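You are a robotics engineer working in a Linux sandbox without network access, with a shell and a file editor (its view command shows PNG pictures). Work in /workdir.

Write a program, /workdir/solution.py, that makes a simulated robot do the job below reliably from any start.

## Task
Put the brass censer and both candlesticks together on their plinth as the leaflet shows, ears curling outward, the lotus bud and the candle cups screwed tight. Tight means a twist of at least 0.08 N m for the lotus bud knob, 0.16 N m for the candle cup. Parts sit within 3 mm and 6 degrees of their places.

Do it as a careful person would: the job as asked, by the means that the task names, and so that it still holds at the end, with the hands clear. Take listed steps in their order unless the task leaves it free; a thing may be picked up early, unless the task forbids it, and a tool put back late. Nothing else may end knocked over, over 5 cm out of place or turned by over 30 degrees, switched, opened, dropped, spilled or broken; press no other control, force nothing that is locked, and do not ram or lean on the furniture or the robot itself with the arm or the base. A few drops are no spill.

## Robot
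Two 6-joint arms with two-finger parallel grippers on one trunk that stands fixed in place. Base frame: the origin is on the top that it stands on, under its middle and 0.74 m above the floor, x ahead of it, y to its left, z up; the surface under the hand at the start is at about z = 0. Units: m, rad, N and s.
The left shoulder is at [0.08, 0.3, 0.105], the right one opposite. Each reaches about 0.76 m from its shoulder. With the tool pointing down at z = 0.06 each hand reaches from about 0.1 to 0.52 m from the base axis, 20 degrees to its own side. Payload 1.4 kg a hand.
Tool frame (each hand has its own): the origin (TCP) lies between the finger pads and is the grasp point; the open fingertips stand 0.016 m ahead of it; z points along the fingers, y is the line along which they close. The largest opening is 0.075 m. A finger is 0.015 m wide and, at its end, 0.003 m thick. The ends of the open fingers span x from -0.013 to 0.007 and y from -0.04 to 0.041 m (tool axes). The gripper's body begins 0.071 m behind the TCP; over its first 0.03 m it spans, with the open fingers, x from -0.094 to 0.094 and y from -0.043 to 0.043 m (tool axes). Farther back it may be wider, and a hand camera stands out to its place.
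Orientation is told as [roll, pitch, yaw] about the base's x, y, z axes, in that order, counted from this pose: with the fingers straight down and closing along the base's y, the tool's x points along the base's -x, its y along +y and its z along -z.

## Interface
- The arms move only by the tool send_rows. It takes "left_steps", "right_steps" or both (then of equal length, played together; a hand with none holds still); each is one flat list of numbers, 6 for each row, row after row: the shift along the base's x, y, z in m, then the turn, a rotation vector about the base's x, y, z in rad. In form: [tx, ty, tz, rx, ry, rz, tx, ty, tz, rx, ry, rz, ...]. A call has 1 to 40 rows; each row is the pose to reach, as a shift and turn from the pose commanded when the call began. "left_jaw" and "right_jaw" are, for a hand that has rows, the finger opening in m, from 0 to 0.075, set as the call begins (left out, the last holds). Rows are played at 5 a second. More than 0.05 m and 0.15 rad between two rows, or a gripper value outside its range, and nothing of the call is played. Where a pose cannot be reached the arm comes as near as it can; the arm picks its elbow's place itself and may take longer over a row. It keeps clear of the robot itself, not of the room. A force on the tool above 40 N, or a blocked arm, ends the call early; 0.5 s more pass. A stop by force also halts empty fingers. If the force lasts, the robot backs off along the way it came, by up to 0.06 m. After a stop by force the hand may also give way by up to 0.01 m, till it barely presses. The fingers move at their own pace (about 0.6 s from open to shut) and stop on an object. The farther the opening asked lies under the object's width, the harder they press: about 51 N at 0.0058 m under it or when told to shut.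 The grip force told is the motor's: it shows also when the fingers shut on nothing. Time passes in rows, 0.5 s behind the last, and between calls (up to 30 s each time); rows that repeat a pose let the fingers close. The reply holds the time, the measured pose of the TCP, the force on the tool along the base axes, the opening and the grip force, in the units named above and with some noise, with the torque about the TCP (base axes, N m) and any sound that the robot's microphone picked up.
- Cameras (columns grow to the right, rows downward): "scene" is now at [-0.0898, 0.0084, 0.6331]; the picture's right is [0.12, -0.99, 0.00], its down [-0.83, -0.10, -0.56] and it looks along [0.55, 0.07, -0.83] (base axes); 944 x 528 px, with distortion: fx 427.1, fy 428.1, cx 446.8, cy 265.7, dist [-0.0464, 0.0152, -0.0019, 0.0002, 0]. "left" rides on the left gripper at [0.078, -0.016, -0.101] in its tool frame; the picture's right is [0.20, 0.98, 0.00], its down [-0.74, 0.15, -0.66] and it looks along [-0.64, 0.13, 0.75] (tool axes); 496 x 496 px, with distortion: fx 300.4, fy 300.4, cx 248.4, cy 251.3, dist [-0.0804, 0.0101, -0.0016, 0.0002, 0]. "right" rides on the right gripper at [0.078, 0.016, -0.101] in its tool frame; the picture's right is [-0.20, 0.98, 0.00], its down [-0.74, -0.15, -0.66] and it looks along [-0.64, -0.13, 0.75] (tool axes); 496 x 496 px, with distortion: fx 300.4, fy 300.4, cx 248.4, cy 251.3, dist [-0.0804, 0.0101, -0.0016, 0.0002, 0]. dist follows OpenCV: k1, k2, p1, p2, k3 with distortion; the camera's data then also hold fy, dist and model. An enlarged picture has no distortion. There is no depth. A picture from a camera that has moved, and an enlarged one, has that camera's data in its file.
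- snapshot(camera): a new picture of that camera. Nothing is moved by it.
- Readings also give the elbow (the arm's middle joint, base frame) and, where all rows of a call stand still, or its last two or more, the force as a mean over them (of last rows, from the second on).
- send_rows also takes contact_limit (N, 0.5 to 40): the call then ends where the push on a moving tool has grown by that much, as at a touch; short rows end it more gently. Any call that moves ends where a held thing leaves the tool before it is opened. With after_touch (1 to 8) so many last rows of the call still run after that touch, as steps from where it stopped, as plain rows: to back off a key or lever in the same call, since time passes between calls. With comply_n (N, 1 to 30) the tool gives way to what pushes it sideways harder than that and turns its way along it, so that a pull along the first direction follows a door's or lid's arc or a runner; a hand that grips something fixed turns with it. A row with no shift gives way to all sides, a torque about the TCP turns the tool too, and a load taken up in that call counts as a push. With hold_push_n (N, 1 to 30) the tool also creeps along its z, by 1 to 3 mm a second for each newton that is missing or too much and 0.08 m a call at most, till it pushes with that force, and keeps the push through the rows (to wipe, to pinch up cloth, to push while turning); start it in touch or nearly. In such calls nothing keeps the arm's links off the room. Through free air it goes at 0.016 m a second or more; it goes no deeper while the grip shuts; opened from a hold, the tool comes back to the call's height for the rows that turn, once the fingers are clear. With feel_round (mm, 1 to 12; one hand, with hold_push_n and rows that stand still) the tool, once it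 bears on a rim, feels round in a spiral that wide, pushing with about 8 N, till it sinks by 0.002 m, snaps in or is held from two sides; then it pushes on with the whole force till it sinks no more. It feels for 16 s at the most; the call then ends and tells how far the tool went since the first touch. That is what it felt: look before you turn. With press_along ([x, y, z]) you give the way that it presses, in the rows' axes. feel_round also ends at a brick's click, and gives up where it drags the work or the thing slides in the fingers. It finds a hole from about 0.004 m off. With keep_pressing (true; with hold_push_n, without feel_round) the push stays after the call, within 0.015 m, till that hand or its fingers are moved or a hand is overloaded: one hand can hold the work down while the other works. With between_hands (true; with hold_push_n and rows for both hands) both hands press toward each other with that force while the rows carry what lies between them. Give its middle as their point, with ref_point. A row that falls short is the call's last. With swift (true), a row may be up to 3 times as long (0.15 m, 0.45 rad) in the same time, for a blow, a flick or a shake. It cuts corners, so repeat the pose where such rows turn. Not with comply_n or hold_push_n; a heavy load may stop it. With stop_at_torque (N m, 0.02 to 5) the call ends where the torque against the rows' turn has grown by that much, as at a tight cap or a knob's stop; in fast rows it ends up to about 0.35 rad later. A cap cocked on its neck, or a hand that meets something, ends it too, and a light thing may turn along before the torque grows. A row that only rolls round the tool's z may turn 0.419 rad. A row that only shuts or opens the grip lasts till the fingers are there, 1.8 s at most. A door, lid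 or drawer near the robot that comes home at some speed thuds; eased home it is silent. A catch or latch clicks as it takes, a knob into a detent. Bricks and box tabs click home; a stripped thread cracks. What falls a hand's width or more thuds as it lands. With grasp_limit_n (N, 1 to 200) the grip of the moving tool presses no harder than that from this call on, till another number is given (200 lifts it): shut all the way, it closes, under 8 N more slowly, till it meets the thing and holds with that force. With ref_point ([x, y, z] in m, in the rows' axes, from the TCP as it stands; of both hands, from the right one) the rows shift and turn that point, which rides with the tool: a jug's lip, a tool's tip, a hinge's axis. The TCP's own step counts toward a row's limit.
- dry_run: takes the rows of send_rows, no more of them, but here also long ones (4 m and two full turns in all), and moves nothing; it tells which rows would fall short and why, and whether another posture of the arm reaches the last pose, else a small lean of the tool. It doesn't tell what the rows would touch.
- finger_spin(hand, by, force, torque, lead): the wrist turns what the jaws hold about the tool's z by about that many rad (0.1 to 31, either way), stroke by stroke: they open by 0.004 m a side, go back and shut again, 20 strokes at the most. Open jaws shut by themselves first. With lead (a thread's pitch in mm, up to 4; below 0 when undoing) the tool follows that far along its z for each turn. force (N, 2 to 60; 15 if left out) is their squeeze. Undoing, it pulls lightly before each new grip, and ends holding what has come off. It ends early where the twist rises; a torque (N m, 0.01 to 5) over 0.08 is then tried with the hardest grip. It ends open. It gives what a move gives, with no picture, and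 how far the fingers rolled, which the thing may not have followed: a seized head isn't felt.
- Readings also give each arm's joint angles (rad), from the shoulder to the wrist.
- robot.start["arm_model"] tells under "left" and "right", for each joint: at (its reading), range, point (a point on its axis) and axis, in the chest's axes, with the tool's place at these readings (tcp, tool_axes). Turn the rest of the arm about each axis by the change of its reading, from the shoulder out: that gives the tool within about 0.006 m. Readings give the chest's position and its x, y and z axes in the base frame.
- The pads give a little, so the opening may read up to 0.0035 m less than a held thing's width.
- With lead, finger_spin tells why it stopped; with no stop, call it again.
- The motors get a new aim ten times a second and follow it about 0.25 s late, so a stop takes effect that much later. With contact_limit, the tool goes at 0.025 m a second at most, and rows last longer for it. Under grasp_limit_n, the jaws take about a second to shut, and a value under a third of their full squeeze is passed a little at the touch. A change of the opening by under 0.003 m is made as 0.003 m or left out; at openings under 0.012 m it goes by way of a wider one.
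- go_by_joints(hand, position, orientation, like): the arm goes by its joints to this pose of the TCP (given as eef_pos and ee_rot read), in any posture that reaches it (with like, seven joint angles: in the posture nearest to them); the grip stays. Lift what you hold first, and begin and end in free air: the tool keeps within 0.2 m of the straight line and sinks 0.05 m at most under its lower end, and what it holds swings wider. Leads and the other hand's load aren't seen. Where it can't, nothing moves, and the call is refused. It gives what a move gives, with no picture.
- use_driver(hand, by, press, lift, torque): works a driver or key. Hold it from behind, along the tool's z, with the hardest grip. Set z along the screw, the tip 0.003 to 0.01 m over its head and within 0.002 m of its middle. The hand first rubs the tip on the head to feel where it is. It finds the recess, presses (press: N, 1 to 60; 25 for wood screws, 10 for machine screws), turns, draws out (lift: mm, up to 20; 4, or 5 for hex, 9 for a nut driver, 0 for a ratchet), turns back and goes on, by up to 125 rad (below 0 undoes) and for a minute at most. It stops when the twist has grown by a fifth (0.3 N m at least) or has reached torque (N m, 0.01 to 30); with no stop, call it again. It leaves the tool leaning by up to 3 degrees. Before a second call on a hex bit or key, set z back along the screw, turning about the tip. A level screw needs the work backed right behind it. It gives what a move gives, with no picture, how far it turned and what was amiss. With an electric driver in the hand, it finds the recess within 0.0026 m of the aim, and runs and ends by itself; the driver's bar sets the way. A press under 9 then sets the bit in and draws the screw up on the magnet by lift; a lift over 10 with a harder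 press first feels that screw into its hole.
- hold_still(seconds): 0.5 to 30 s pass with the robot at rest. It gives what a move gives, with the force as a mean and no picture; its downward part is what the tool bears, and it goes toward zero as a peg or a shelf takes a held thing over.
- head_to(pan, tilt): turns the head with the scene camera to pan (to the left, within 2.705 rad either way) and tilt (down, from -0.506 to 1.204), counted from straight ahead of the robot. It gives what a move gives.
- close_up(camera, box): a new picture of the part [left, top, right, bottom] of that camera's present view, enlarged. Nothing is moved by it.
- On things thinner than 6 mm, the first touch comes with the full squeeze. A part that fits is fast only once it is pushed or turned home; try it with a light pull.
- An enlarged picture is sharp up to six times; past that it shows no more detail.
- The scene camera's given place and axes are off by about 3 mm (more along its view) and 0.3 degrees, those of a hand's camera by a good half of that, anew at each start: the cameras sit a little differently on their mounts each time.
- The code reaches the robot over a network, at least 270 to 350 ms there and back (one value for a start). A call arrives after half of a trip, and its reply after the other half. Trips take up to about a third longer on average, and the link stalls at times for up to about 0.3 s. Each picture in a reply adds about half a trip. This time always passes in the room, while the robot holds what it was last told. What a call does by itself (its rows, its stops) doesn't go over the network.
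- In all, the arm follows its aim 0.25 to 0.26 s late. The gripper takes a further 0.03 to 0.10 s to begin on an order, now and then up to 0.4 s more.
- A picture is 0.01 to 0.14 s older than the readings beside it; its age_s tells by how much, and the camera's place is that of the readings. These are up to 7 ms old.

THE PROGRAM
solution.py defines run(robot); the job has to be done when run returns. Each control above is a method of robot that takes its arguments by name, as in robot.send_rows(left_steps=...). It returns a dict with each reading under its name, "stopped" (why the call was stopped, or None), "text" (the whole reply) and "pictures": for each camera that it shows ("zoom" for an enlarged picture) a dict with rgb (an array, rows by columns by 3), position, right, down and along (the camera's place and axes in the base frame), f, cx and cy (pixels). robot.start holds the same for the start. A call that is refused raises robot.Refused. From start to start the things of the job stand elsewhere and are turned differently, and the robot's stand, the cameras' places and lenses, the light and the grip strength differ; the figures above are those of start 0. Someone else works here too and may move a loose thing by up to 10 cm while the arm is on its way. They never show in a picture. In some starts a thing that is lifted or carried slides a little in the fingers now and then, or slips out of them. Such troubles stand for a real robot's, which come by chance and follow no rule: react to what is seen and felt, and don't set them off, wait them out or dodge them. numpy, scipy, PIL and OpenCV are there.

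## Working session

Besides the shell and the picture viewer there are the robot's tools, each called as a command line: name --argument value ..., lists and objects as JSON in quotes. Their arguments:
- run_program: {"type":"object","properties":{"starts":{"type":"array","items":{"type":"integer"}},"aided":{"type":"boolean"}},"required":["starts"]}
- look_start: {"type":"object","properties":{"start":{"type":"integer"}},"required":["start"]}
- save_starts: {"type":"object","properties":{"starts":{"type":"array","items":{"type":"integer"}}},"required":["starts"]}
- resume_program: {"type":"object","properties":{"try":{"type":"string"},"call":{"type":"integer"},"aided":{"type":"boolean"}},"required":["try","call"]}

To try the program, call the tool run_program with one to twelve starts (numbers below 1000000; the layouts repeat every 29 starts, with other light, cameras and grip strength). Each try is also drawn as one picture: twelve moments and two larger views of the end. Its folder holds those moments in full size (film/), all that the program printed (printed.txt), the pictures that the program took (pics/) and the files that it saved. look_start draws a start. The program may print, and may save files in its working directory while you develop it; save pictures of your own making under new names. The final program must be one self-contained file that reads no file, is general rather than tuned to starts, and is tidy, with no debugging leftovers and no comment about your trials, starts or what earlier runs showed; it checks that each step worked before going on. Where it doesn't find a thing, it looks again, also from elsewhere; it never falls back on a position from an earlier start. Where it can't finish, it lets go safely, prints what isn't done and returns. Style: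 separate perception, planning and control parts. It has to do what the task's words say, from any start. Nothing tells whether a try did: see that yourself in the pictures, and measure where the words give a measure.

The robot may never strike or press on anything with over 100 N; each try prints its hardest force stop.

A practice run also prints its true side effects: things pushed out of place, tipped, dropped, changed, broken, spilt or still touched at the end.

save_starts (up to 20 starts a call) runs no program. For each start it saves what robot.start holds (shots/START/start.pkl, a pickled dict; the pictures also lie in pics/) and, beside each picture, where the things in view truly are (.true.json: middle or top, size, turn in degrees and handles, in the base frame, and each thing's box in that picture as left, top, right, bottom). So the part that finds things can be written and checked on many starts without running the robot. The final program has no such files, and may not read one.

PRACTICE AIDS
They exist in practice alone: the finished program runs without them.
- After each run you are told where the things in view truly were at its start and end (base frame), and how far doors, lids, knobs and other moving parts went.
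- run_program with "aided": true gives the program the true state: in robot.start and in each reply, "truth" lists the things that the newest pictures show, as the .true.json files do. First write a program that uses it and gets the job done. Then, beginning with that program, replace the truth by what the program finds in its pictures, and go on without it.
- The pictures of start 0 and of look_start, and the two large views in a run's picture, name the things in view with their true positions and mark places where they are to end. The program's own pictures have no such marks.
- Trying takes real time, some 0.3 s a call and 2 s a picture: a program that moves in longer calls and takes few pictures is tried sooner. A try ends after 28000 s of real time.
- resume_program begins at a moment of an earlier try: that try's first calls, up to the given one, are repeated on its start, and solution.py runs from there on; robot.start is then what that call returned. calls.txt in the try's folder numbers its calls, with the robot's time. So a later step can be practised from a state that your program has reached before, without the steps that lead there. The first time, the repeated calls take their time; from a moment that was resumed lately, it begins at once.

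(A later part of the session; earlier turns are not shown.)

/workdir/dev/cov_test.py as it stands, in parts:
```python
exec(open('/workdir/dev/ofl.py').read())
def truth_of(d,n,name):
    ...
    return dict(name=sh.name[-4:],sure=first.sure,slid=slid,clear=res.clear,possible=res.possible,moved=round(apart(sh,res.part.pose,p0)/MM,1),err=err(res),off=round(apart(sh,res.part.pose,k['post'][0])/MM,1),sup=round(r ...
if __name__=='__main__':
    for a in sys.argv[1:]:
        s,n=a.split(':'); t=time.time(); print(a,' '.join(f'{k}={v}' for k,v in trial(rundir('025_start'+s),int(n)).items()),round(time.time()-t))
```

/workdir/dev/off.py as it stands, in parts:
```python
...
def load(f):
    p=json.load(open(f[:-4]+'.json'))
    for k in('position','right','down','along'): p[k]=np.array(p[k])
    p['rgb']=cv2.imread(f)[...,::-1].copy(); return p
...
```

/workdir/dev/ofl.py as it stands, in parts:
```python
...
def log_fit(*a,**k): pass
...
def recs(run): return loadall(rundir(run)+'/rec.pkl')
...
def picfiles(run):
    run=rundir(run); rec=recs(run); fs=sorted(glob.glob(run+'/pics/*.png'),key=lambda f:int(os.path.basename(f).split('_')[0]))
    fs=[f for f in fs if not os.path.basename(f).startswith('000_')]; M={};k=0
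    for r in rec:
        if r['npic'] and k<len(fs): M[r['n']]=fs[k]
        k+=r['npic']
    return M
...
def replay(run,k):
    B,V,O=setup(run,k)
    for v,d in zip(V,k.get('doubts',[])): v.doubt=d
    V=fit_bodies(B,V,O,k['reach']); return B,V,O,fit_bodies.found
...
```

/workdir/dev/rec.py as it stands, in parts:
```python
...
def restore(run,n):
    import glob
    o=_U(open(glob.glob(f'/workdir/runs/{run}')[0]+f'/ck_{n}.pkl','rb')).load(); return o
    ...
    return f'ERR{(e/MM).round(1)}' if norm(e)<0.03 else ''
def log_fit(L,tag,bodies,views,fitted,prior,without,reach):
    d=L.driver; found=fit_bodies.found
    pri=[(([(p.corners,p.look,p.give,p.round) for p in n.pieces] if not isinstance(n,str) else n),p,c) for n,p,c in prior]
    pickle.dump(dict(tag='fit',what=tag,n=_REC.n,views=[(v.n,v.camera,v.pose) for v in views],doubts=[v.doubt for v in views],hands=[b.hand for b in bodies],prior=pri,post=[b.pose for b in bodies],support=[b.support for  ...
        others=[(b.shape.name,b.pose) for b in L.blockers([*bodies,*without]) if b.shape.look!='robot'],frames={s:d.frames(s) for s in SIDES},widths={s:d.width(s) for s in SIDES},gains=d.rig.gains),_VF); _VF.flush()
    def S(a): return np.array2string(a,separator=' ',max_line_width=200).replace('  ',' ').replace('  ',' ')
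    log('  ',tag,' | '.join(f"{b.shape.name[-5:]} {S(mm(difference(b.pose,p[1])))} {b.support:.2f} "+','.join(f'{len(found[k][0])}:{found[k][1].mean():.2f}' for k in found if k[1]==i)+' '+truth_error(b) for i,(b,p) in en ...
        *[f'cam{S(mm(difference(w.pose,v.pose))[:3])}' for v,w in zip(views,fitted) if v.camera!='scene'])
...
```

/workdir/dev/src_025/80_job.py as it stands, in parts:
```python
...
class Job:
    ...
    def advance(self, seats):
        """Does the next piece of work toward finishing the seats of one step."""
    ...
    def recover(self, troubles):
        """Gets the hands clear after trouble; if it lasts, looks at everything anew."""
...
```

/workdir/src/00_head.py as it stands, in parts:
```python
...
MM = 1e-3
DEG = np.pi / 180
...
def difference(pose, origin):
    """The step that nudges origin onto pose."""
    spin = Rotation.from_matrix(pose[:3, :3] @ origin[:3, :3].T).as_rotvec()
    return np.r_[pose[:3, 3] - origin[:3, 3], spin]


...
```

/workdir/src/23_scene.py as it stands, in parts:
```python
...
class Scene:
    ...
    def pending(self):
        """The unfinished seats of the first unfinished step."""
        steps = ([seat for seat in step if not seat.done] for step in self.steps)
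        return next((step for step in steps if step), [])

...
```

```bash
cd /workdir && cat src/00_head.py src/10_arm.py src/50_plan.py
```

```text
"""Assembles the brass altar set (censer and two candlesticks) on its plinth.

The file has five parts: geometry, models of the arms and the parts, perception,
planning, and control with the job itself. Lengths are in m, angles in rad, and
poses are 4x4 matrices in the base frame unless a name says otherwise.
"""
import collections
import contextlib
import copy
import functools
import itertools

import cv2
import numpy as np
import scipy.sparse as sparse
from scipy.linalg import block_diag
from scipy.ndimage import distance_transform_edt, gaussian_filter1d, maximum_filter1d
from scipy.sparse.csgraph import dijkstra
from scipy.spatial import ConvexHull
from scipy.spatial.transform import Rotation

cv2.setNumThreads(1)

MM = 1e-3
DEG = np.pi / 180
SIDES = ("left", "right")
OTHER = {"left": "right", "right": "left"}
UP = np.array([0.0, 0.0, 1.0])


class Trouble(Exception):
    """A step did not work; the message says what was seen or felt."""


# =============================================================================
# Geometry
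# =============================================================================

def shift(x=0.0, y=0.0, z=0.0):
    pose = np.eye(4)
    pose[:3, 3] = x, y, z
    return pose


def turn(axis, angle):
    """Poses turned about coordinate axis 0, 1 or 2; angle may be an array."""
    angle = np.asarray(angle, float)
    pose = np.zeros(angle.shape + (4, 4))
    i, j = (axis + 1) % 3, (axis + 2) % 3
    pose[..., axis, axis] = pose[..., 3, 3] = 1
    pose[..., i, i] = pose[..., j, j] = np.cos(angle)
    pose[..., j, i] = np.sin(angle)
    pose[..., i, j] = -np.sin(angle)
    return pose


def make_pose(rotation, position):
    pose = np.eye(4)
    pose[:3, :3], pose[:3, 3] = rotation, position
    return pose


def inverse(pose):
    out = np.zeros_like(pose)
    out[..., :3, :3] = np.swapaxes(pose[..., :3, :3], -1, -2)
    out[..., :3, 3] = -np.einsum("...ij,...j->...i", out[..., :3, :3], pose[..., :3, 3])
    out[..., 3, 3] = 1
    return out


def apply(pose, points):
    """Points (n x 3) or one point, carried by one pose or by each of many."""
    points = np.asarray(points, float)
    if points.ndim == 1:
        return pose[..., :3, :3] @ points + pose[..., :3, 3]
    return points @ np.swapaxes(pose[..., :3, :3], -1, -2) + pose[..., None, :3, 3]


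def rotation_of(vector):
    return cv2.Rodrigues(np.asarray(vector, float))[0]


def nudge(pose, step):
    """The pose shifted by step[:3] and turned about its own origin by step[3:]."""
    return make_pose(rotation_of(step[3:]) @ pose[:3, :3], pose[:3, 3] + step[:3])


def difference(pose, origin):
    """The step that nudges origin onto pose."""
    spin = Rotation.from_matrix(pose[:3, :3] @ origin[:3, :3].T).as_rotvec()
    return np.r_[pose[:3, 3] - origin[:3, 3], spin]


def norm(vectors):
    return np.linalg.norm(vectors, axis=-1)


def unit(vectors):
    return vectors / np.maximum(norm(vectors), 1e-12)[..., None]


def wrap(angle):
    return (angle + np.pi) % (2 * np.pi) - np.pi


def yaw_of(pose):
    return np.arctan2(pose[1, 0], pose[0, 0])


def lean_of(pose):
    return np.arccos(np.clip(pose[2, 2], -1, 1))


def standing(x, y, z=0.0, yaw=0.0):
    return shift(x, y, z) @ turn(2, yaw)


FINGERS_DOWN = np.diag([-1.0, 1.0, -1.0, 1.0])


def tool_pose(position, heading, tilt):
    """A tool whose fingers close level and lean from straight down toward heading."""
    return shift(*position) @ turn(2, heading) @ turn(1, -tilt) @ FINGERS_DOWN


# =============================================================================
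# Models: the arms
# =============================================================================

JOINT_RANGE = np.array([[-2.583, 3.019], [-1.536, 2.059], [0.035, 3.054],
                        [-1.536, 1.536], [0.035, 3.107], [-2.059, 2.059]])
UPPER_ARM, FOREARM, FOREARM_RISE, WRIST, HAND, HAND_OFFSET = 0.264, 0.245, 0.06, 0.0739, 0.1663, 0.044
SHOULDER_HEIGHT, SHOULDER_OFFSET = 0.1051, 0.02
JOINT_AXES = (2, 1, 1, 1, 0, 2)
JOINT_STIFFNESS = np.array([80.0, 80.0, 80.0, 10.0, 10.0, 10.0])
GRAVITY = 9.81
LINK_MASSES = ((1, 1.47, (0, 0, 0.13)), (2, 0.98, (-0.04, 0, 0.12)), (3, 0.47, (0, 0, 0.04)),
               (4, 0.40, (0, 0, 0.02)), (5, 0.70, (0.01, 0, 0.08)))


class Arm:
    """Kinematics of one arm: as its motors tell it, and with its calibrated errors.

    The errors are a small shift and turn before each joint and at the tool,
    then each joint's give under load, then each joint's backlash.
    """

    ERROR_MEAN = np.r_[np.zeros(4), -0.9, np.zeros(37), [0, 0.04, 0.07, 0.21, 0.35, 0.3],
                       [0.14, 0.1, 0.1, 0.15, 0.12, 0.1]] * DEG

    def __init__(self, side):
        self.side = side
        self.sign = 1 if side == "left" else -1
        self.base = np.array([0.06, 0.3 * self.sign, SHOULDER_HEIGHT])
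        self.links = [shift(*self.base), shift(SHOULDER_OFFSET), shift(z=UPPER_ARM),
                      shift(-FOREARM_RISE, 0, FOREARM), shift(z=WRIST), shift(), shift(HAND_OFFSET, 0, HAND)]
        self.senses = np.array([-self.sign, 1, 1, 1, -self.sign, -self.sign])
        self.zeros = np.array([0, 0, 0, 0, np.pi / 2, 0])
        self.set_errors(self.ERROR_MEAN)

    @staticmethod
    def error_spread():
        links = np.tile(np.r_[[0.7 * MM] * 3, [0.25 * DEG] * 3], (7, 1))
        links[0] = [6 * MM] * 3 + [0.7 * DEG] * 3
        links[6] = [2 * MM] * 3 + [0.7 * DEG] * 3
        for joint, axis in enumerate(JOINT_AXES):
            links[joint, 3 + axis] = 1.5 * DEG
        return np.r_[links.ravel(), np.array([1e-3, 0.02, 0.04, 0.1, 0.15, 0.1]) * DEG, [0.04 * DEG] * 6]

    def set_errors(self, errors):
        self.errors = np.array(errors)
        self.true_links = [link @ nudge(np.eye(4), step)
                           for link, step in zip(self.links, self.errors[:42].reshape(7, 6))]

    def frames(self, q, links=None):
        """Each joint's frame after its turn, then the tool's; q may be n x 6."""
        links = links or self.links
        angles = (np.asarray(q) - self.zeros) * self.senses
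        frames, pose = [], np.eye(4)
        for joint, axis in enumerate(JOINT_AXES):
            pose = pose @ links[joint] @ turn(axis, angles[..., joint])
            frames.append(pose)
        return frames + [pose @ links[6]]

    def forward(self, q):
        return self.frames(q)[6]

    def backward(self, pose):
        """Joint angles for one pose or many; NaN where the arm is too short."""
        wrist = apply(pose, [-HAND_OFFSET, 0, -HAND]) - self.base
        heading = np.arctan2(wrist[..., 1], wrist[..., 0])
        local = turn(2, -heading) @ pose
        pitch = np.arctan2(local[..., 0, 2], local[..., 2, 2]) % (2 * np.pi)
        sway = np.arcsin(np.clip(-local[..., 1, 2], -1, 1))
        rest = turn(0, -sway) @ turn(1, -pitch) @ local
        out = norm(wrist[..., :2]) - SHOULDER_OFFSET - WRIST * np.sin(pitch)
        up = wrist[..., 2] - WRIST * np.cos(pitch)
        forearm = np.hypot(FOREARM, FOREARM_RISE)
        cosine = (out ** 2 + up ** 2 - UPPER_ARM ** 2 - forearm ** 2) / (2 * UPPER_ARM * forearm)
        bend = np.where(abs(cosine) < 0.985, np.arccos(np.clip(cosine, -1, 1)), np.nan)
        shoulder = np.arctan2(out, up) - np.arctan2(forearm * np.sin(bend), UPPER_ARM + forearm * cosine)
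        elbow = bend + np.arctan2(FOREARM_RISE, FOREARM)
        roll = np.arctan2(rest[..., 1, 0], rest[..., 0, 0])
        return np.stack([heading, shoulder, elbow, pitch - shoulder - elbow, sway, roll], -1) * self.senses + self.zeros

    @staticmethod
    def margin(q):
        """How far joint angles are from a joint's end, and the wrist from the first axis; negative if out of reach."""
        leans = np.cumsum(q[..., 1:4], -1)
        outreach = SHOULDER_OFFSET + np.sin(leans) @ [UPPER_ARM, FOREARM, WRIST] - FOREARM_RISE * np.cos(leans[..., 1])
        to_ends = np.minimum(q - JOINT_RANGE[:, 0], JOINT_RANGE[:, 1] - q).min(-1)
        return np.nan_to_num(np.minimum(to_ends, 5 * (outreach - 0.03)), nan=-1)

    def joint_lines(self, frames):
        axes = np.stack([f[..., :3, a] * s for f, a, s in zip(frames, JOINT_AXES, self.senses)], -2)
        return axes, np.stack([f[..., :3, 3] for f in frames[:6]], -2)

    def jacobian(self, q, point=None):
        """Step of the tool (or of a point on it) for each joint's turn, 6 x 6."""
        frames = self.frames(q)
        axes, origins = self.joint_lines(frames)
        point = frames[6][:3, 3] if point is None else point
        return np.r_[np.cross(axes, point - origins).T, axes.T]

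    def lead(self, q, point, force, moment=0.0):
        """How far each motor's aim has to lead it, to exert a force at a point in the tool's frame."""
        frames = self.frames(q)
        axes, origins = self.joint_lines(frames)
        levers = apply(frames[6], point)[..., None, :] - origins
        moments = np.cross(levers, np.asarray(force)[..., None, :]) + moment
        return (moments * axes).sum(-1) / JOINT_STIFFNESS

    def load_terms(self, q, lag, payload):
        """Gravity's torque on each joint, and the side of its backlash that it rests on."""
        frames = self.frames(q)
        axes, origins = self.joint_lines(frames)
        torque = np.zeros(np.shape(q))
        for link, mass, middle in LINK_MASSES + ((6, payload, (0, 0, 0)),):
            lever = apply(frames[link], middle)[..., None, :] - origins
            moments = GRAVITY * np.expand_dims(mass, -1) * np.cross(lever, axes)[..., 2]
            torque[..., :link + 1] += moments[..., :link + 1]
        rest = np.tanh(torque / 0.06)
        rest[..., 0] = lag
        return torque, rest

    def true_frames(self, q, lag=0.0, payload=0.0):
        """Frames with the errors. lag (-1 to 1) is where the first joint lies in its backlash."""
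        torque, rest = self.load_terms(q, lag, payload)
        return self.frames(q + self.errors[42:48] * torque + self.errors[48:] * rest, self.true_links)

    def true_pose(self, q, lag=0.0, payload=0.0):
        return self.true_frames(q, lag, payload)[6]

    def solve(self, pose, lag=0.0, payload=0.0, rounds=4):
        """Motor angles that truly bring the tool to one pose or many; NaN if none do."""
        q = goal = self.backward(pose)
        for _ in range(rounds):
            q = q + wrap(goal - self.backward(self.true_pose(q, lag, payload)))
        return q

    def error_jacobian(self, q, lag, point):
        """Step of a point on the tool for each of the error terms."""
        frames = self.true_frames(q, lag)
        columns = []
        for parent, link in zip([np.eye(4)] + frames[:6], self.true_links):
            frame = parent @ link
            axes = parent[:3, :3].T
            columns += [np.c_[axes, np.zeros((3, 3))], np.c_[np.cross(axes, point - frame[:3, 3]), axes]]
        by_joint = self.jacobian(q, point).T
        columns += [by_joint * term[:, None] for term in self.load_terms(q, lag, 0.0)]
        return np.vstack(columns).T


# =============================================================================
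# Planning: ways that keep clear
# =============================================================================

FAR = 0.04
JOINT_WEIGHTS = np.array([0.35, 0.3, 0.3, 0.18, 0.15, 0.07])
POST_BODY, MOUNTS_BODY = Body(POST, np.eye(4)), Body(MOUNTS, np.eye(4))


def gaps_between(movers, bodies):
    """Least distance from moving groups of points to bodies, for each of n cases; FAR at most.

    A mover is (n poses, cluster, allowance). A body's pose is one pose, or one for each case.
    """
    middles = np.array([apply(poses, cluster[0]) for poses, cluster, _ in movers])
    radii = np.array([cluster[1] for _, cluster, _ in movers])[:, None]
    gaps = np.full(middles.shape[1], FAR)
    for body in bodies:
        back = inverse(body.pose)
        local = np.einsum("...ij,...j->...i", back[..., :3, :3], middles) + back[..., :3, 3]
        near = norm(local - np.clip(local, body.shape.low, body.shape.high)) - radii < gaps
        for index in np.flatnonzero(near.any(1)):
            poses, (_, _, points), allowance = movers[index]
            cases = np.flatnonzero(near[index] & (gaps > 0))
            relative = (back if back.ndim == 2 else back[cases]) @ poses[cases]
            gaps[cases] = np.minimum(gaps[cases], body.shape.distance(apply(relative, points)).min(1) + allowance)
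    return gaps


def hand_movers(side, tools, width):
    """The fingertips, and the rest of the hand, as movers. A narrow slot between the fingers counts as solid."""
    fingers = [(tools @ shift(y=sign * width / 2), FINGERS[sign].clusters) for sign in (-1, 1)]
    slot = [(tools, FINGERS[1].clusters)] * int(width < 15 * MM)
    return ([(poses, clusters[0], 2.5 * MM) for poses, clusters in fingers],
            [(poses, cluster, MM) for poses, clusters in fingers + slot for cluster in clusters[1:]]
            + [(tools, cluster, -MM) for cluster in PALMS[side].clusters])


def clearance(arm, q, width, obstacles, grip=None, brushed=(), floor=0.0):
    """Least gap between the arm (with what it grips) and everything else, for each row of q.

    The fingertips may come near brushed bodies. The hand has to stay above floor. Gaps to the
    shoulders and upper arms count for less, as the robot keeps a margin there.
    """
    frames = arm.frames(q, arm.true_links)
    tips, hand = hand_movers(arm.side, frames[6], width)
    load = [(frames[6] @ grip.pose, grip.part.shape.clusters[0], 0.0)] if grip else []
    limbs = [(frames[joint], cluster, -4 * MM) for joint in (1, 2, 3) for cluster in LIMBS[joint].clusters]
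    stout = [body for body in obstacles if body.shape in LIMBS[:2]]
    to_stout = np.minimum(gaps_between(tips + hand + load, stout + [Body(LIMBS[j], frames[j]) for j in (0, 1)]),
                          gaps_between(tips + hand, [MOUNTS_BODY]))
    gaps = np.min([gaps_between(tips + hand + load + limbs, [POST_BODY] + [b for b in obstacles if b not in stout]),
                   to_stout * abs(to_stout) / FAR, gaps_between(limbs, stout)], 0)
    if brushed:
        gaps = np.minimum(gaps, gaps_between(hand, brushed))
    for movers, level in ((tips + hand + load, floor), (limbs, 0.0)):
        for poses, (middle, radius, points), allowance in movers:
            low = np.flatnonzero(apply(poses, middle)[:, 2] - radius - level < gaps)
            heights = poses[low, 2, :3] @ points.T + poses[low, 2, 3:] - level
            gaps[low] = np.minimum(gaps[low], heights.min(1, initial=1) + allowance)
    return gaps


class Router:
    """Finds a way for one arm through joint space that keeps clear of obstacles.

    If both ends have the hand above floor, it stays there all the way.
    """

    GAPS = np.array([22, 22, 20, 18, 16, 14, 12, 10, 8, 7]) * MM

    def __init__(self, arm, start, goal, width, obstacles, grip=None, floor=0.0):
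        self.arm, self.grip, self.ends = arm, grip, np.array([start, goal])
        floor *= clearance(arm, self.ends, width, [], grip, floor=floor).min() > 0.01
        self.gaps = lambda q: clearance(arm, q, width, obstacles, grip, floor=floor)
        self.end_gaps, self.end_points = self.gaps(self.ends), arm.forward(self.ends)[:, :3, 3]

    def clear(self, q, wanted):
        """Which postures keep the wanted gap; less will do near the two ends."""
        away = norm(self.arm.forward(q)[:, None, :3, 3] - self.end_points)
        roomy = self.gaps(q) >= np.minimum(wanted, (0.8 * self.end_gaps - MM + 0.15 * away).min(1))
        return roomy & (self.arm.margin(q) >= min(0.0, self.arm.margin(self.ends).min()))

    def clear_lines(self, starts, ends, wanted):
        """Which straight ways are clear; each is tried ever more finely."""
        good, pieces = np.ones(len(starts), bool), 2
        lengths = (abs(ends - starts) * JOINT_WEIGHTS).sum(1)
        while len(live := np.flatnonzero(good & (lengths > 0.007 * pieces))):
            shares = np.arange(1, pieces, 2)[:, None, None] / pieces
            q = starts[live] + shares * (ends - starts)[live]
            good[live] = self.clear(q.reshape(-1, 6), wanted).reshape(q.shape[:2]).all(0)
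            pieces *= 2
        return good

    def lengths(self, nodes):
        """Cost of the way between any two postures; tipping a heavy load counts too."""
        lengths = norm((nodes[:, None] - nodes) * JOINT_WEIGHTS) + 0.03
        if self.grip:
            downs = (self.arm.forward(nodes) @ self.grip.pose)[:, 2, :3]
            tipping = np.minimum(norm(downs - downs[0]), norm(downs - downs[1])) * self.grip.part.shape.mass
            lengths += tipping[:, None] + tipping
        return lengths

    def waypoints(self, wildness, reached, rng):
        """Random postures to try; the wilder ones fold the arm, or branch off from those reached so far."""
        count = int(40 * wildness)
        branches = np.concatenate([nodes[rng.integers(0, len(nodes), count // 2)] for nodes in reached])
        branches += rng.normal(size=branches.shape) * rng.uniform(0.01, 0.08, (len(branches), 1)) / JOINT_WEIGHTS ** 0.8
        q = np.r_[waypoints_between(self.arm, self.ends, 50, wildness, rng), waypoints_near(self.arm, self.ends, 16, rng),
                  folded_waypoints(self.arm, self.ends, count, rng), branches[self.arm.margin(branches) > 0.05]]
        return q

    @staticmethod
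    def shortcuts(far, lengths, tried):
        """The untried pairs of postures that promise the shortest way, given how far each is from the two ends."""
        guess = np.where(np.isfinite(far), far, lengths[:2] + 1)
        through = guess[0][:, None] + lengths + guess[1]
        through[tried | (np.isinf(far[0])[:, None] & np.isinf(far[1]))] = np.inf
        order = np.argsort(through, axis=None)[:70]
        return np.unravel_index(order[through.flat[order] < far[0, 1]], through.shape)

    @staticmethod
    def outposts(far, lengths, tried):
        """The nearest untried pairs of postures of which only one has been reached from an end."""
        pairs = []
        for reached in np.isfinite(far):
            steps = np.where(reached[:, None] & ~reached & ~tried, lengths, np.inf)
            pairs += [(steps[:, node].argmin(), node) for node in np.argsort(steps.min(0))[:50] if steps[:, node].min() < np.inf]
        return np.array(pairs, int).reshape(-1, 2).T

    def route(self, rng):
        """The corners of the way after its start; None if none is found."""
        nodes, good, far = self.ends, np.zeros((2, 2), bool), np.where(np.eye(2), 0, np.inf)
        for index, wanted in enumerate(self.GAPS):
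            if index:
                fresh = self.waypoints(min(0.4 * index, 2), [nodes[np.isfinite(row)] for row in far], rng)
                nodes = np.r_[nodes, fresh[self.clear(fresh, wanted)]]
            lengths, good = self.lengths(nodes), np.pad(good, (0, len(nodes) - len(good)))
            tried = good | np.eye(len(nodes), dtype=bool)
            for attempt in range(8):
                far, before = dijkstra(sparse.csr_matrix(lengths * good), indices=[0, 1], return_predecessors=True)
                choose = self.outposts if attempt in (1, 2, 3, 4) and np.isinf(far[0, 1]) else self.shortcuts
                first, second = choose(far, lengths, tried)
                if attempt == 7 or not len(first):
                    break
                tried[first, second] = tried[second, first] = True
                good[first, second] = good[second, first] = self.clear_lines(nodes[first], nodes[second], wanted)
            if np.isfinite(far[0, 1]):
                route = [before[1, 0]]
                while route[-1] != 1:
                    route.append(before[1, route[-1]])
                return nodes[route]
        return None


def waypoints_near(arm, postures, count, rng):
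    """Random postures a little above or behind given ones."""
    tools = arm.forward(postures[rng.integers(0, len(postures), count)])
    tools[:, :3, 3] += (rng.normal(size=(count, 3)) * 0.015 + np.outer(rng.uniform(0, 0.07, count), UP)
                        - tools[:, :3, 2] * rng.uniform(-0.01, 0.05, (count, 1)))
    q = arm.backward(tools)
    return q[arm.margin(q) > 0.02]


def waypoints_between(arm, ends, count, wildness, rng):
    """Random postures, most of them above the ends of a way or above the way itself."""
    share = np.clip(rng.uniform(-0.7, 1.7, (count * 3, 1)), 0, 1)
    tools = arm.forward(ends[0] + share * (ends[1] - ends[0]))
    lift = rng.uniform(0.1, 1, count * 3)
    tools[:, 2, 3] += lift * np.maximum(0.2 + 0.12 * wildness - tools[:, 2, 3], 0.1 * wildness)
    outward = tools[:, :2, 3] - arm.base[:2]
    inward = np.maximum(norm(outward) - 0.22, 0) * np.maximum(rng.uniform(-1, 1, count * 3), 0) * min(2 * wildness, 1)
    tools[:, :2, 3] += rng.normal(size=(count * 3, 2)) * 0.03 * wildness - unit(outward) * inward[:, None]
    q = arm.backward(tools)
    q[:, 3] = np.minimum(q[:, 3], JOINT_RANGE[3, 1] - 0.12)
    q[:, 3] -= rng.uniform(0, 0.4 * wildness, count * 3) * rng.integers(0, 2, count * 3)
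    return q[arm.margin(q) > 0.08][:count]


def folded_waypoints(arm, ends, count, rng):
    """Random postures with the hand drawn in and raised, at headings between those of the ends of a way."""
    q = ends[0] + rng.uniform(-0.1, 1.1, (count * 6, 1)) * (ends[1] - ends[0]) + rng.normal(size=(count * 6, 6)) * 0.15
    q[:, 1:4] = rng.uniform([-1.2, 1.2, 0.5], [0, 2.6, 1.45], (count * 6, 3))
    out = arm.forward(q)[:, :3, 3] - arm.base
    return q[(arm.margin(q) > 0.08) & (norm(out[:, :2]) < 0.24) & (abs(out[:, 2] - 0.13) < 0.08)][:count]
```

```bash
cd /workdir && cat src/60_drive.py
```

```text
# =============================================================================
# Control: talking to the robot
# =============================================================================

def line_between(start, end, speed):
    """Poses along a straight way, about speed (m) apart; the last step is a short one."""
    step = difference(end, start)
    count = int(max(norm(step[:3]) / speed, norm(step[3:]) / min(6 * speed, 0.1))) + 1
    shares = np.r_[(np.arange(count) + 0.6) / count, 1.0]
    return np.array([nudge(start, share * step) for share in shares])


def step_sizes(poses):
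    """Length and angle of each step in a row of poses."""
    spins = Rotation.from_matrix(poses[1:, :3, :3] @ np.swapaxes(poses[:-1, :3, :3], 1, 2))
    return norm(np.diff(poses[:, :3, 3], axis=0)), spins.magnitude()


class Driver:
    """Keeps the robot's readings and commands, moves its hands, and takes its pictures.

    A hand's payload is what its motors' aims are set to bear, in kg; a negative one presses down.
    Its trim is added to the aims, and its correction to the calibrated pose; both are learnt on the spot.
    """

    BACKLASH = 0.0026
    FRICTION = np.array([3, 4, 4, 4, 3, 3]) * 1e-3
    FRESH_DOUBT, DRIFT = spread(1.1, 1.1, 1.1, 0.2, 0.2, 0.2), spread(0.4, 0.4, 0.4, 0.06, 0.06, 0.06)

    def __init__(self, robot):
        self.robot = robot
        self.rig = Rig(robot.start)
        self.arms = self.rig.arms
        self.readings = robot.start
        self.q = {side: self.read_angles(side) for side in SIDES}
        self.command = dict(self.q)
        self.lag = dict.fromkeys(SIDES, 0.0)
        self.payload = dict.fromkeys(SIDES, 0.0)
        self.load_point = {side: np.zeros(3) for side in SIDES}
        self.trim, self.trim_doubt, self.correction, self.doubt = {}, {}, {}, {}
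        for side in SIDES:
            self.start_afresh(side)
        self.lenses = dict(robot.start["pictures"])

    def start_afresh(self, side):
        self.trim[side], self.trim_doubt[side] = np.zeros(6), 1.0
        self.correction[side], self.doubt[side] = np.eye(4), self.FRESH_DOUBT

    def adopt(self, views):
        """Corrects the hands' poses by their cameras' fitted ones."""
        for view in views:
            if view.camera != "scene":
                self.correction[view.camera] = view.pose @ inverse(self.rig.camera_pose(view, self.payload[view.camera]))
                self.doubt[view.camera] = view.doubt

    def read_angles(self, side):
        spin = Rotation.from_euler("xyz", self.readings[side + "_ee_rot"]).as_matrix()
        q = self.arms[side].backward(make_pose(spin, self.readings[side + "_eef_pos"]) @ FINGERS_DOWN)
        told = np.delete(self.readings[side + "_joint angles"], 2)
        return q if (abs(q - told) < 0.05).all() else told

    def frames(self, side):
        """Where the arm's joints and its tool truly are."""
        return self.correction[side] @ self.arms[side].true_frames(self.q[side], self.lag[side], self.payload[side])

    def pose(self, side):
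        return self.frames(side)[6]

    def width(self, side):
        return self.readings[side + "_width"]

    def call(self, name, passed=None, **arguments):
        try:
            reply = getattr(self.robot, name)(**arguments)
        except self.robot.Refused as refusal:
            raise Trouble(f"the robot refused {name}: {refusal}") from refusal
        if "left_eef_pos" in reply:
            self.readings = reply
            for side in SIDES:
                self.note_angles(side, self.read_angles(side), (passed or {}).get(side, []))
        return reply

    def note_angles(self, side, q, passed=()):
        """Keeps new motor angles, and follows the first joint through its backlash."""
        turns = [angle for angle in passed if abs(angle - q[0]) > 0.02]
        for step in np.diff([self.q[side][0], *turns, q[0]]):
            self.lag[side] = float(np.clip(self.lag[side] - step / self.BACKLASH, -1, 1))
        self.q[side] = q

    def play(self, side, path, jaw=None, **options):
        """Plays rows of motor aims. Returns why they were stopped, if they were."""
        arm, corners = self.arms[side], np.r_[[self.command[side]], path]
        lengths, angles = step_sizes(arm.forward(corners))
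        counts = np.maximum(lengths / 0.044, angles / 0.138).astype(int) + 1
        path = np.concatenate([np.linspace(a, b, n + 1)[1:] for a, b, n in zip(corners, corners[1:], counts)])
        if jaw is not None:
            options[side + "_jaw"] = float(jaw)
        for rows in np.array_split(path, range(40, len(path), 40)):
            origin = arm.forward(self.command[side])
            options[side + "_steps"] = np.ravel([difference(pose, origin) for pose in arm.forward(rows)]).tolist()
            reply = self.call("send_rows", {side: rows[:, 0]}, **options)
            self.command[side] = rows[-1]
            stopped = reply["stopped"] or ("out of reach" if "out of reach" in reply["text"] else None)
            if stopped:
                self.relax(side)
                return stopped
        return None

    def relax(self, side):
        """Sets the robot's command, and the one kept here, to where the arm is."""
        self.payload[side], self.trim[side] = max(self.payload[side], 0.0), np.zeros(6)
        limits = JOINT_RANGE + [0.01, -0.01]
        self.command[side] = np.clip(self.q[side] + self.bearing(side, self.q[side]), *limits.T)
        pose = self.arms[side].forward(self.command[side])
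        angles = Rotation.from_matrix((pose @ FINGERS_DOWN)[:3, :3]).as_euler("xyz")
        with contextlib.suppress(Trouble):
            self.call("go_by_joints", hand=side, position=pose[:3, 3].tolist(), orientation=angles.tolist(),
                      like=np.insert(self.command[side], 2, 0).tolist())

    def bearing(self, side, q, payload=None):
        """The lead of the motors' aims that bears a payload."""
        payload = self.payload[side] if payload is None else payload
        return self.arms[side].lead(q, self.load_point[side], np.multiply.outer(payload, GRAVITY * UP))

    def swing(self, side, waypoints, speed=0.035, jaw=None):
        """Takes the arm along a polyline of joint angles, easing in and out."""
        corners = np.r_[[self.q[side]], np.reshape(waypoints, (-1, 6))]
        dense = np.concatenate([np.linspace(a, b, 12, endpoint=False) for a, b in zip(corners, corners[1:])]
                               + [corners[-1:]])
        lengths, angles = step_sizes(self.arms[side].forward(dense))
        cost = np.r_[0, np.cumsum(np.maximum(lengths / speed, angles / 0.125) + 1e-9)]
        ramp = 0.35 * np.arange(1.0, np.ceil(cost[-1]) + 3)
        pace = np.minimum(1, np.minimum(ramp, ramp[::-1]))
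        q = np.array([np.interp(np.cumsum(pace) / pace.sum() * cost[-1], cost, column) for column in dense.T]).T
        self.start_afresh(side)
        return self.play(side, q + self.bearing(side, q), jaw)

    def trace(self, side, poses, payloads=None, learn=False, **options):
        """Takes the tool through true poses, making up for load, friction and backlash.

        With learn, the miss at the end goes into a running mean that trims later moves.
        """
        arm = self.arms[side]
        payloads = np.broadcast_to(self.payload[side] if payloads is None else payloads, len(poses))
        last, *q = arm.solve(inverse(self.correction[side]) @ np.r_[[self.pose(side)], poses], 0.0,
                             np.r_[self.payload[side], payloads])
        if (arm.margin(np.array(q)) < -0.03).any():
            raise Trouble(f"the {side} arm cannot follow its way")
        senses = [np.zeros(6)]
        for angles in q:
            moved = np.clip(np.nan_to_num(angles - last) / 0.002, -1, 1)
            senses.append(np.clip(senses[-1] + 2 * moved * (abs(moved) > 0.4), -1, 1))
            last = np.where(abs(moved) <= 0.4, last, angles)
        senses, q = np.array(senses[1:]), np.array(q)
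        q[:, 0] += arm.errors[48] * (senses[:, 0] - self.lag[side] * (1 - abs(senses[:, 0])))
        self.trim_doubt[side] += 0.06 + 5 * abs(payloads[-1] - self.payload[side])
        self.payload[side] = float(payloads[-1])
        self.doubt[side] = self.doubt[side] + self.DRIFT * min(1, 0.3 + 30 * norm(poses[-1, :3, 3] - self.pose(side)[:3, 3]))
        stopped = self.play(side, q + self.bearing(side, q, payloads) + self.trim[side] + senses * self.FRICTION,
                            **options)
        if learn and not stopped:
            self.trim_doubt[side] /= 1 + self.trim_doubt[side]
            self.trim[side] = self.trim[side] + self.trim_doubt[side] * (q[-1] - self.q[side])
        return stopped

    def glide(self, side, pose, speed=0.012, learn=True, payload=None, late=False, **options):
        """Takes the tool straight to a true pose, by speed (m) a row at most.

        A new payload is taken up in the first rows, or with late in the last ones.
        """
        poses, old = line_between(self.pose(side), pose, speed), self.payload[side]
        ramp = (len(poses) - 2, len(poses)) if late else (0, min(3, len(poses)))
        payloads = np.interp(np.arange(len(poses)) + 1, ramp, (old, old if payload is None else payload))
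        return self.trace(side, poses, payloads, learn, **options)

    def can_reach(self, side, poses):
        """Whether the robot itself finds that it can take the tool through true poses."""
        arm = self.arms[side]
        q = arm.solve(np.array(poses))
        if (arm.margin(q) < 0).any():
            return False
        rows = [difference(pose, arm.forward(self.command[side])) for pose in arm.forward(q + self.bearing(side, q))]
        return "fall short" not in self.call("dry_run", **{side + "_steps": np.ravel(rows).tolist()})["text"]

    def set_jaw(self, side, width):
        return self.play(side, np.tile(self.command[side], (4, 1)), width)

    def turn_head(self, pan, tilt):
        self.call("head_to", pan=float(pan), tilt=float(tilt))
        return self.snapshot("scene")

    def snapshot(self, camera):
        self.lenses[camera] = self.call("snapshot", camera=camera)["pictures"][camera]
        return self.view_of(self.lenses[camera], camera)

    def view_of(self, picture, camera):
        view = self.rig.view(picture, camera, self.lag.get(camera, 0.0), self.payload.get(camera, 0.0))
        if camera != "scene":
            self.note_angles(camera, view.q)
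            view.pose, view.doubt = self.correction[camera] @ view.pose, self.doubt[camera]
        return view

    def wide_view(self, camera):
        """The camera's lens at its present pose, to work out what it would show."""
        view = self.rig.view(self.lenses[camera], camera)
        if camera != "scene":
            view.pose = self.pose(camera) @ self.rig.mounts[camera]
        return view

    def close_up(self, camera, points, border=0.012):
        """An enlarged picture of points with a border (m) around them; None if they are out of view."""
        wide = self.wide_view(camera)
        pixels = wide.pixels(points)
        pixels = pixels[wide.inside(pixels, -40)]
        if not len(pixels):
            return None
        pad = border * wide.scale_at(np.mean(points, 0))
        low, high = pixels.min(0) - pad, pixels.max(0) + pad
        half = np.minimum(np.maximum((high - low) / 2, wide.size.min() / 12), wide.size / 2)
        middle = np.clip((low + high) / 2, half, wide.size - half)
        box = np.round(np.r_[middle - half, middle + half]).astype(int).tolist()
        return self.view_of(self.call("close_up", camera=camera, box=box)["pictures"]["zoom"], camera)


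class Mover:
    """Takes the arms through free air."""

    def __init__(self, driver, scene, rng):
        self.driver, self.scene, self.rng = driver, scene, rng

    def grip(self, side):
        return self.scene.grip if self.scene.grip and self.scene.grip.side == side else None

    def bodies(self, side):
        """An arm as it stands, with the part in its hand."""
        frames, grip = self.driver.frames(side), self.grip(side)
        if grip:
            grip.part.pose = frames[6] @ grip.pose
        return robot_bodies(side, frames, self.driver.width(side)) + ([grip.part] if grip else [])

    def obstacles(self, side):
        return self.scene.things() + self.bodies(OTHER[side])

    def gaps(self, side, q):
        return clearance(self.driver.arms[side], q, self.driver.width(side), self.obstacles(side), self.grip(side))

    def backed_off(self, side, tool):
        """A pose back along the fingers from a tool pose, as far as the joints and the things around allow."""
        arm, shares = self.driver.arms[side], np.array([1, 0.75, 0.5, 0.25, 0])
        ways = tool @ np.array([shift(z=-share * BACK_OFF) for share in shares])
        q = arm.solve(ways)
        roomy = (arm.margin(q) > JOINT_MARGIN) & (self.gaps(side, np.nan_to_num(q)) > 0)
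        return ways[np.argmax(4 * (arm.margin(q) > 0) + 2 * (shares >= 0.5) + roomy)]

    def route(self, side, goal, jaw=0.0):
        """Postures, close together, along a clear way to a goal."""
        start = self.driver.q[side]
        if np.isnan(goal).any():
            raise Trouble(f"the {side} arm does not reach there")
        corners = Router(self.driver.arms[side], start, goal, max(jaw, self.driver.width(side)), self.obstacles(side),
                         self.grip(side), self.scene.floor()).route(self.rng)
        if corners is None:
            self.back_out(side)
            raise Trouble(f"the {side} arm has no clear way")
        return np.concatenate([np.linspace(a, b, 11)[1:] for a, b in zip([start, *corners], corners)])

    def follow(self, side, route, jaw=None):
        grip = self.grip(side)
        self.check(side, self.driver.swing(side, route, 0.028 if grip else 0.038, jaw))

    def check(self, side, stopped=None):
        """Raises Trouble if the gripped part has left its hand, or an arm's move was stopped."""
        grip, let_slip = self.scene.grip, self.grip(side) and "left the tool" in str(stopped)
        if let_slip or (grip and self.driver.width(grip.side) < 0.35 * grip.hold.width):
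            self.scene.forget(grip.part)
            self.driver.payload[grip.side] = 0.0
            raise Trouble(f"the {grip.part.shape.name} slipped out of the fingers")
        if stopped:
            raise Trouble(f"the {side} arm was stopped: {stopped}")

    def back_out(self, side):
        """Frees an arm that stands too close to something, by a short way up and back."""
        q = self.driver.q[side][None]
        postures = waypoints_near(self.driver.arms[side], q, 60, self.rng)
        if self.gaps(side, q)[0] < LEAST_GAP / 2 and len(postures):
            gaps = sum(share * self.gaps(side, q + share * (postures - q)) for share in (0.25, 0.5, 1))
            self.follow(side, postures[gaps.argmax()])

    def travel(self, side, goal, jaw=None):
        if abs(self.driver.q[side] - goal).max() > 0.03:
            self.follow(side, self.route(side, goal, jaw or 0.0), jaw)

    def rise(self, side):
        """Takes a hand up above all parts by a short way."""
        arm, q = self.driver.arms[side], self.driver.q[side]
        if self.driver.pose(side)[2, 3] > 0.21:
            return
        postures = waypoints_between(arm, np.array([q, q]), 200, 0.7, self.rng)
        postures = postures[(arm.forward(postures)[:, 2, 3] > 0.22) & (self.gaps(side, postures) > 0.02)]
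        if len(postures):
            self.travel(side, postures[norm((postures - q) * JOINT_WEIGHTS).argmin()])

    def park(self, side):
        if self.scene.missing():
            self.rise(side)
        self.travel(side, parked(self.driver.arms[side]))
```

```bash
cd /workdir && cat dev/off.py | head -40; cat > dev/replay.py <<'EOF'
exec(open('/workdir/dev/ofl.py').read())
import traceback,warnings
class Done(BaseException): pass
class Replay:
    class Refused(Exception): pass
    def __init__(s,run,n,stop): s.run,s.n,s.stop=run,n,stop; s.R={r['n']:r for r in recs(run)}; s.truth=None
    def __getattr__(s,name):
        if name.startswith('__'): raise AttributeError
        def f(**k):
            s.n+=1
            if s.n>s.stop: raise Done()
            r=s.R[s.n]
            if r['name']!=name: print('DIVERGED',s.n,name,r['name']); raise Done()
            rep=dict(r['reply']); rep['pictures']={}
            if rep.get('truth'): s.truth=rep['truth']
            if r['npic'] and name in('snapshot','close_up'): rep['pictures']={'zoom' if name=='close_up' else k['camera']:load(picfiles(s.run)[s.n])}
            return rep
        return f
def mm(step): return (np.array(step)/np.repeat([MM,DEG],3)).round(1)
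def checkpoint(*a): pass
def begin(run,n,stop):
    global _REC
    _REC=Replay(run,n,stop); job=restore(run,n); job.driver.robot=_REC; return job
def log(*a): print(f'[{_REC.n}]',*a)
if __name__=='__main__':
    run,n,stop=sys.argv[1],int(sys.argv[2]),int(sys.argv[3])
    job=begin(run,n,stop)
    try:
        while True:
            try: job.advance(job.scene.pending())
            except Trouble as t: print('TROUBLE',t); job.recover(1)
    except Done: pass
EOF
python3 - <<'EOF'
import re
s=open('/workdir/dev/replay.py').read()
s=s.replace("if __name__=='__main__':\n","""def log_fit(L,tag,bodies,views,fitted,prior,without,reach):
    log('  ',tag,[(b.shape.name[-5:],mm(difference(b.pose,p[1])),round(b.support,2)) for b,p in zip(bodies,prior)])
if __name__=='__main__':\n""")
open('/workdir/dev/replay.py','w').write(s)
EOF
python3 dev/replay.py 027_start24 523 534 2>&1 | tail -40
```

```text
import json,glob,pickle,cv2,numpy as np,os,sys
sys.path.insert(0,'/workdir/dev')
from kin import *
np.set_printoptions(precision=4,suppress=True,linewidth=200)
def load(f):
    p=json.load(open(f[:-4]+'.json'))
    for k in('position','right','down','along'): p[k]=np.array(p[k])
    p['rgb']=cv2.imread(f)[...,::-1].copy(); return p
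def project(pic,P):
    P=np.atleast_2d(P)-pic['position']; z=P@pic['along']; x=P@pic['right']/z; y=P@pic['down']/z
    if 'dist' in pic:
        k1,k2,p1,p2,k3=pic['dist']; r=x*x+y*y; f=1+k1*r+k2*r*r
        x,y=x*f+2*p1*x*y+p2*(r+2*x*x),y*f+p1*(r+2*y*y)+2*p2*x*y
    return np.c_[pic['cx']+pic['f']*x,pic['cy']+pic.get('fy',pic['f'])*y]
def montage(ims,cols,out,size=None):
    if size: ims=[cv2.resize(i,size,interpolation=cv2.INTER_AREA) for i in ims]
    H=max(i.shape[0] for i in ims); W=max(i.shape[1] for i in ims)
    ims=[np.pad(i,((0,H-i.shape[0]),(0,W-i.shape[1]),(0,0))) for i in ims]
    while len(ims)%cols: ims.append(ims[0]*0)
    cv2.imwrite(out,np.vstack([np.hstack(ims[i:i+cols]) for i in range(0,len(ims),cols)])[...,::-1])
def things(i):
    T={}
    for c in ['scene','left','right']:
        for t in json.load(open(f'/workdir/shots/{i}/pics/000_{c}.true.json'))['things']: T[(t['name'],tuple(t['centre']))]=t
    return list(T.values())
  r = _umath_linalg.det(a, signature=signature)
[525]   scan scene [(' bud', 0.63, 0.7, 0.21)]
[526]   scan right [('neck', 1.0, 0.67, 0.25), ('stem', 1.0, 0.7, 0.2), ('tand', 0.82, 0.66, 0.25), ('bowl', 0.72, 0.71, 0.18), (' lid', 0.65, 0.67, 0.2)]
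[527]   watch left [-0.13  0.14  0.11]
Traceback (most recent call last):
  File "/workdir/dev/replay.py", line 32, in <module>
    try: job.advance(job.scene.pending())
         ~~~~~~~~~~~^^^^^^^^^^^^^^^^^^^^^
  File "/workdir/src/80_job.py", line 41, in advance
    return self.deliver(self.scene.grip, self.move)
           ~~~~~~~~~~~~^^^^^^^^^^^^^^^^^^^^^^^^^^^^
  File "/workdir/src/80_job.py", line 61, in deliver
    return self.hands.put(seat, *spin)
           ~~~~~~~~~~~~~~^^^^^^^^^^^^^
  File "/workdir/src/75_hands.py", line 173, in put
    self.lookout.measure_grip(seat if seat.base else None)
    ~~~~~~~~~~~~~~~~~~~~~~~~~^^^^^^^^^^^^^^^^^^^^^^^^^^^^^
  File "/workdir/src/70_look.py", line 310, in measure_grip
    sighting, slid = self.sight_grip(seat, border)
                     ~~~~~~~~~~~~~~~^^^^^^^^^^^^^^
  File "/workdir/src/70_look.py", line 295, in sight_grip
    first = sight(as_before(grip, tool))
  File "/workdir/src/70_look.py", line 293, in sight
    return Sighting(bodies, self.fit(bodies, views, [part] + members, tag="grip"), cover, part.pose)
                            ~~~~~~~~^^^^^^^^^^^^^^^^^^^^^^^^^^^^^^^^^^^^^^^^^^^^^
  File "/workdir/src/70_look.py", line 246, in fit
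    fitted = fit_bodies(bodies, views, self.blockers([*bodies, *without]), reach)
  File "/workdir/src/35_fit.py", line 243, in fit_bodies
    away = np.r_[np.concatenate([difference(t.pose, p) for t, p in zip(things, priors)]), extra]
                                 ~~~~~~~~~~^^^^^^^^^^^
  File "/workdir/src/00_head.py", line 90, in difference
    spin = Rotation.from_matrix(pose[:3, :3] @ origin[:3, :3].T).as_rotvec()
           ~~~~~~~~~~~~~~~~~~~~^^^^^^^^^^^^^^^^^^^^^^^^^^^^^^^^^
  File "scipy/spatial/transform/_rotation.pyx", line 1159, in scipy.spatial.transform._rotation.Rotation.from_matrix
numpy.linalg.LinAlgError: SVD did not converge
```

```bash
cd /workdir && cat > /tmp/d1.py <<'EOF'
import sys
sys.argv=['x']
exec(open('/workdir/dev/replay.py').read().split("if __name__")[0])
_fb=fit_bodies
def fit_bodies(bodies,views,others=(),reach=0.004):
    print('FIT',[(b.shape.name,np.isfinite(b.pose).all(),np.isfinite(b.doubt).all(), np.linalg.eigvalsh(b.doubt).min()) for b in bodies],[(v.camera,np.isfinite(v.pose).all(),np.isfinite(v.doubt).all(),np.linalg.eigvalsh(v.doubt).min()) for v in views])
    with np.errstate(all='raise',under='ignore'): r=_fb(bodies,views,others,reach)
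    return r
job=begin('027_start24',523,534)
job.advance(job.scene.pending())
EOF
python3 /tmp/d1.py 2>&1 | tail -22; cat src/30_view.py | sed -n 1,110p
```

```text
    sighting, slid = self.sight_grip(seat, border)
                     ~~~~~~~~~~~~~~~^^^^^^^^^^^^^^
  File "/workdir/src/70_look.py", line 295, in sight_grip
    first = sight(as_before(grip, tool))
  File "/workdir/src/70_look.py", line 293, in sight
    return Sighting(bodies, self.fit(bodies, views, [part] + members, tag="grip"), cover, part.pose)
                            ~~~~~~~~^^^^^^^^^^^^^^^^^^^^^^^^^^^^^^^^^^^^^^^^^^^^^
  File "/workdir/src/70_look.py", line 246, in fit
    fitted = fit_bodies(bodies, views, self.blockers([*bodies, *without]), reach)
  File "/tmp/d1.py", line 7, in fit_bodies
    with np.errstate(all='raise',under='ignore'): r=_fb(bodies,views,others,reach)
                                                    ~~~^^^^^^^^^^^^^^^^^^^^^^^^^^^
  File "/workdir/src/35_fit.py", line 243, in fit_bodies
    away = np.r_[np.concatenate([difference(t.pose, p) for t, p in zip(things, priors)]), extra]
                                 ~~~~~~~~~~^^^^^^^^^^^
  File "/workdir/src/00_head.py", line 90, in difference
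    spin = Rotation.from_matrix(pose[:3, :3] @ origin[:3, :3].T).as_rotvec()
           ~~~~~~~~~~~~~~~~~~~~^^^^^^^^^^^^^^^^^^^^^^^^^^^^^^^^^
  File "scipy/spatial/transform/_rotation.pyx", line 1140, in scipy.spatial.transform._rotation.Rotation.from_matrix
    r = _umath_linalg.det(a, signature=signature)
FloatingPointError: invalid value encountered in det
# =============================================================================
# Perception: pictures and calibration
# =============================================================================

def told_pose(picture):
    """The camera's pose as the robot tells it: x right, y down, z along the view."""
    axes = np.c_[picture["right"], picture["down"], picture["along"]]
    return make_pose(Rotation.from_matrix(axes).as_matrix(), picture["position"])


class View:
    """A picture with its lens, the best known pose of its camera, and the covariance of that pose."""

    def __init__(self, picture, camera, pose=None, q=None, lag=0.0):
        self.rgb = picture.get("rgb")
        self.camera, self.q, self.lag = camera, q, lag
        self.told = told_pose(picture)
        self.pose = self.told if pose is None else pose
        self.doubt = spread(0.3, 0.3, 0.3, 0.03, 0.03, 0.03)
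        self.focal = np.array([picture["f"], picture.get("fy", picture["f"])], float)
        self.centre = np.array([picture["cx"], picture["cy"]], float)
        self.distortion = np.array(picture.get("dist", np.zeros(5)), float)
        self.size = np.array(self.rgb.shape[1::-1])
        self.slopes = {}

    def smooth(self):
        return cv2.GaussianBlur(self.rgb.astype(np.float32), (0, 0), 0.7)

    @property
    def eye(self):
        return self.pose[:3, 3]

    def scale_at(self, point):
        """Pixels to a metre at a point."""
        return self.focal[0] / max(norm(point - self.eye), 0.05)

    def patch(self, middle, half, factor):
        """The square of this view around a pixel, scaled by factor; half is half its new side."""
        patch = copy.copy(self)
        corner = np.asarray(middle) * factor - half
        patch.size = np.full(2, 2 * half)
        source = cv2.GaussianBlur(self.rgb, (0, 0), 0.4 / factor) if factor < 0.7 else self.rgb
        patch.rgb = patch.smooth = cv2.warpAffine(source, np.c_[np.eye(2) * factor, -corner], patch.size.tolist())
        patch.focal, patch.centre, patch.slopes = self.focal * factor, self.centre * factor - corner, {}
        return patch

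    def zoomed(self, pose, point, span):
        """This lens at another pose, enlarged to show about span (m) around a point."""
        view, local = copy.copy(self), apply(inverse(pose), point)
        view.pose, view.distortion, view.focal = pose, np.zeros(5), self.size * local[2] / span
        view.centre = self.size / 2 - view.focal * local[:2] / local[2]
        return view

    def colours_at(self, points):
        """The colours at a grid of points; black where they are out of view."""
        return cv2.remap(self.smooth, self.pixels(points).astype(np.float32), None, cv2.INTER_LINEAR)

    def pixels(self, points):
        """Pixels of points in the base frame; far outside for points behind the camera."""
        local = apply(inverse(self.pose), points)
        flat = np.clip(local[..., :2] / np.maximum(local[..., 2:], 1e-3), -3, 3)
        if self.distortion.any():
            k1, k2, p1, p2, k3 = self.distortion
            x, y = flat[..., 0], flat[..., 1]
            r = np.minimum(x * x + y * y, 2.0)
            flat = flat * (1 + r * (k1 + r * (k2 + r * k3)))[..., None] + np.stack(
                [2 * p1 * x * y + p2 * (r + 2 * x * x), p1 * (r + 2 * y * y) + 2 * p2 * x * y], -1)
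        return np.where(local[..., 2:] > 1e-3, flat * self.focal + self.centre, -1e4)

    def inside(self, pixels, border=0):
        return ((pixels >= border) & (pixels <= self.size - 1 - border)).all(-1)

    def flatten(self, pixels):
        """Pixels as undistorted points on the plane z = 1 of the camera."""
        flat = (np.asarray(pixels, float).reshape(-1, 1, 2) - self.centre) / self.focal
        return cv2.undistortPointsIter(flat, np.eye(3), self.distortion, None, None, (3, 30, 1e-9))[:, 0]

    def rays(self, pixels):
        flat = self.flatten(pixels)
        return unit(np.c_[flat, np.ones(len(flat))]) @ self.pose[:3, :3].T

    def on_level(self, pixels, height=0.0):
        """Where the rays through pixels meet the level plane at height."""
        rays = self.rays(pixels)
        return self.eye + rays * ((height - self.eye[2]) / np.minimum(rays[:, 2], -1e-3))[:, None]


def level_grid(xs, ys, step, height):
    """Points on a level plane, rows along y and columns along x."""
    x, y = np.meshgrid(np.arange(*xs, step), np.arange(*ys, step))
    return np.dstack([x, y, np.full_like(x, height)])


def white_balance(view):
    """Gains that give the table its usual blue-grey in this camera."""
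    colours = view.colours_at(level_grid((0.1, 0.5), (-0.45, 0.45), 0.01, 0.0)).reshape(-1, 3)
    colours = colours[(colours.mean(1) > 60) & (colours.mean(1) < 170)]
    hues = colours / colours.mean(1, keepdims=True)
    hues = hues[hues[:, 2] - hues[:, 0] >= np.percentile(hues[:, 2] - hues[:, 0], 35)]
    return np.array([0.905, 1.02, 1.075]) / np.median(hues, 0)


def past_fingers(view):
    """The part of a wide picture that open fingers leave free."""
    mask = np.full(view.size[::-1], view.camera == "scene", np.uint8)
    width, height = view.size
    mask[:int(0.37 * height)] = mask[:int(0.75 * height), int(0.37 * width):int(0.63 * width)] = 1
    return mask
```

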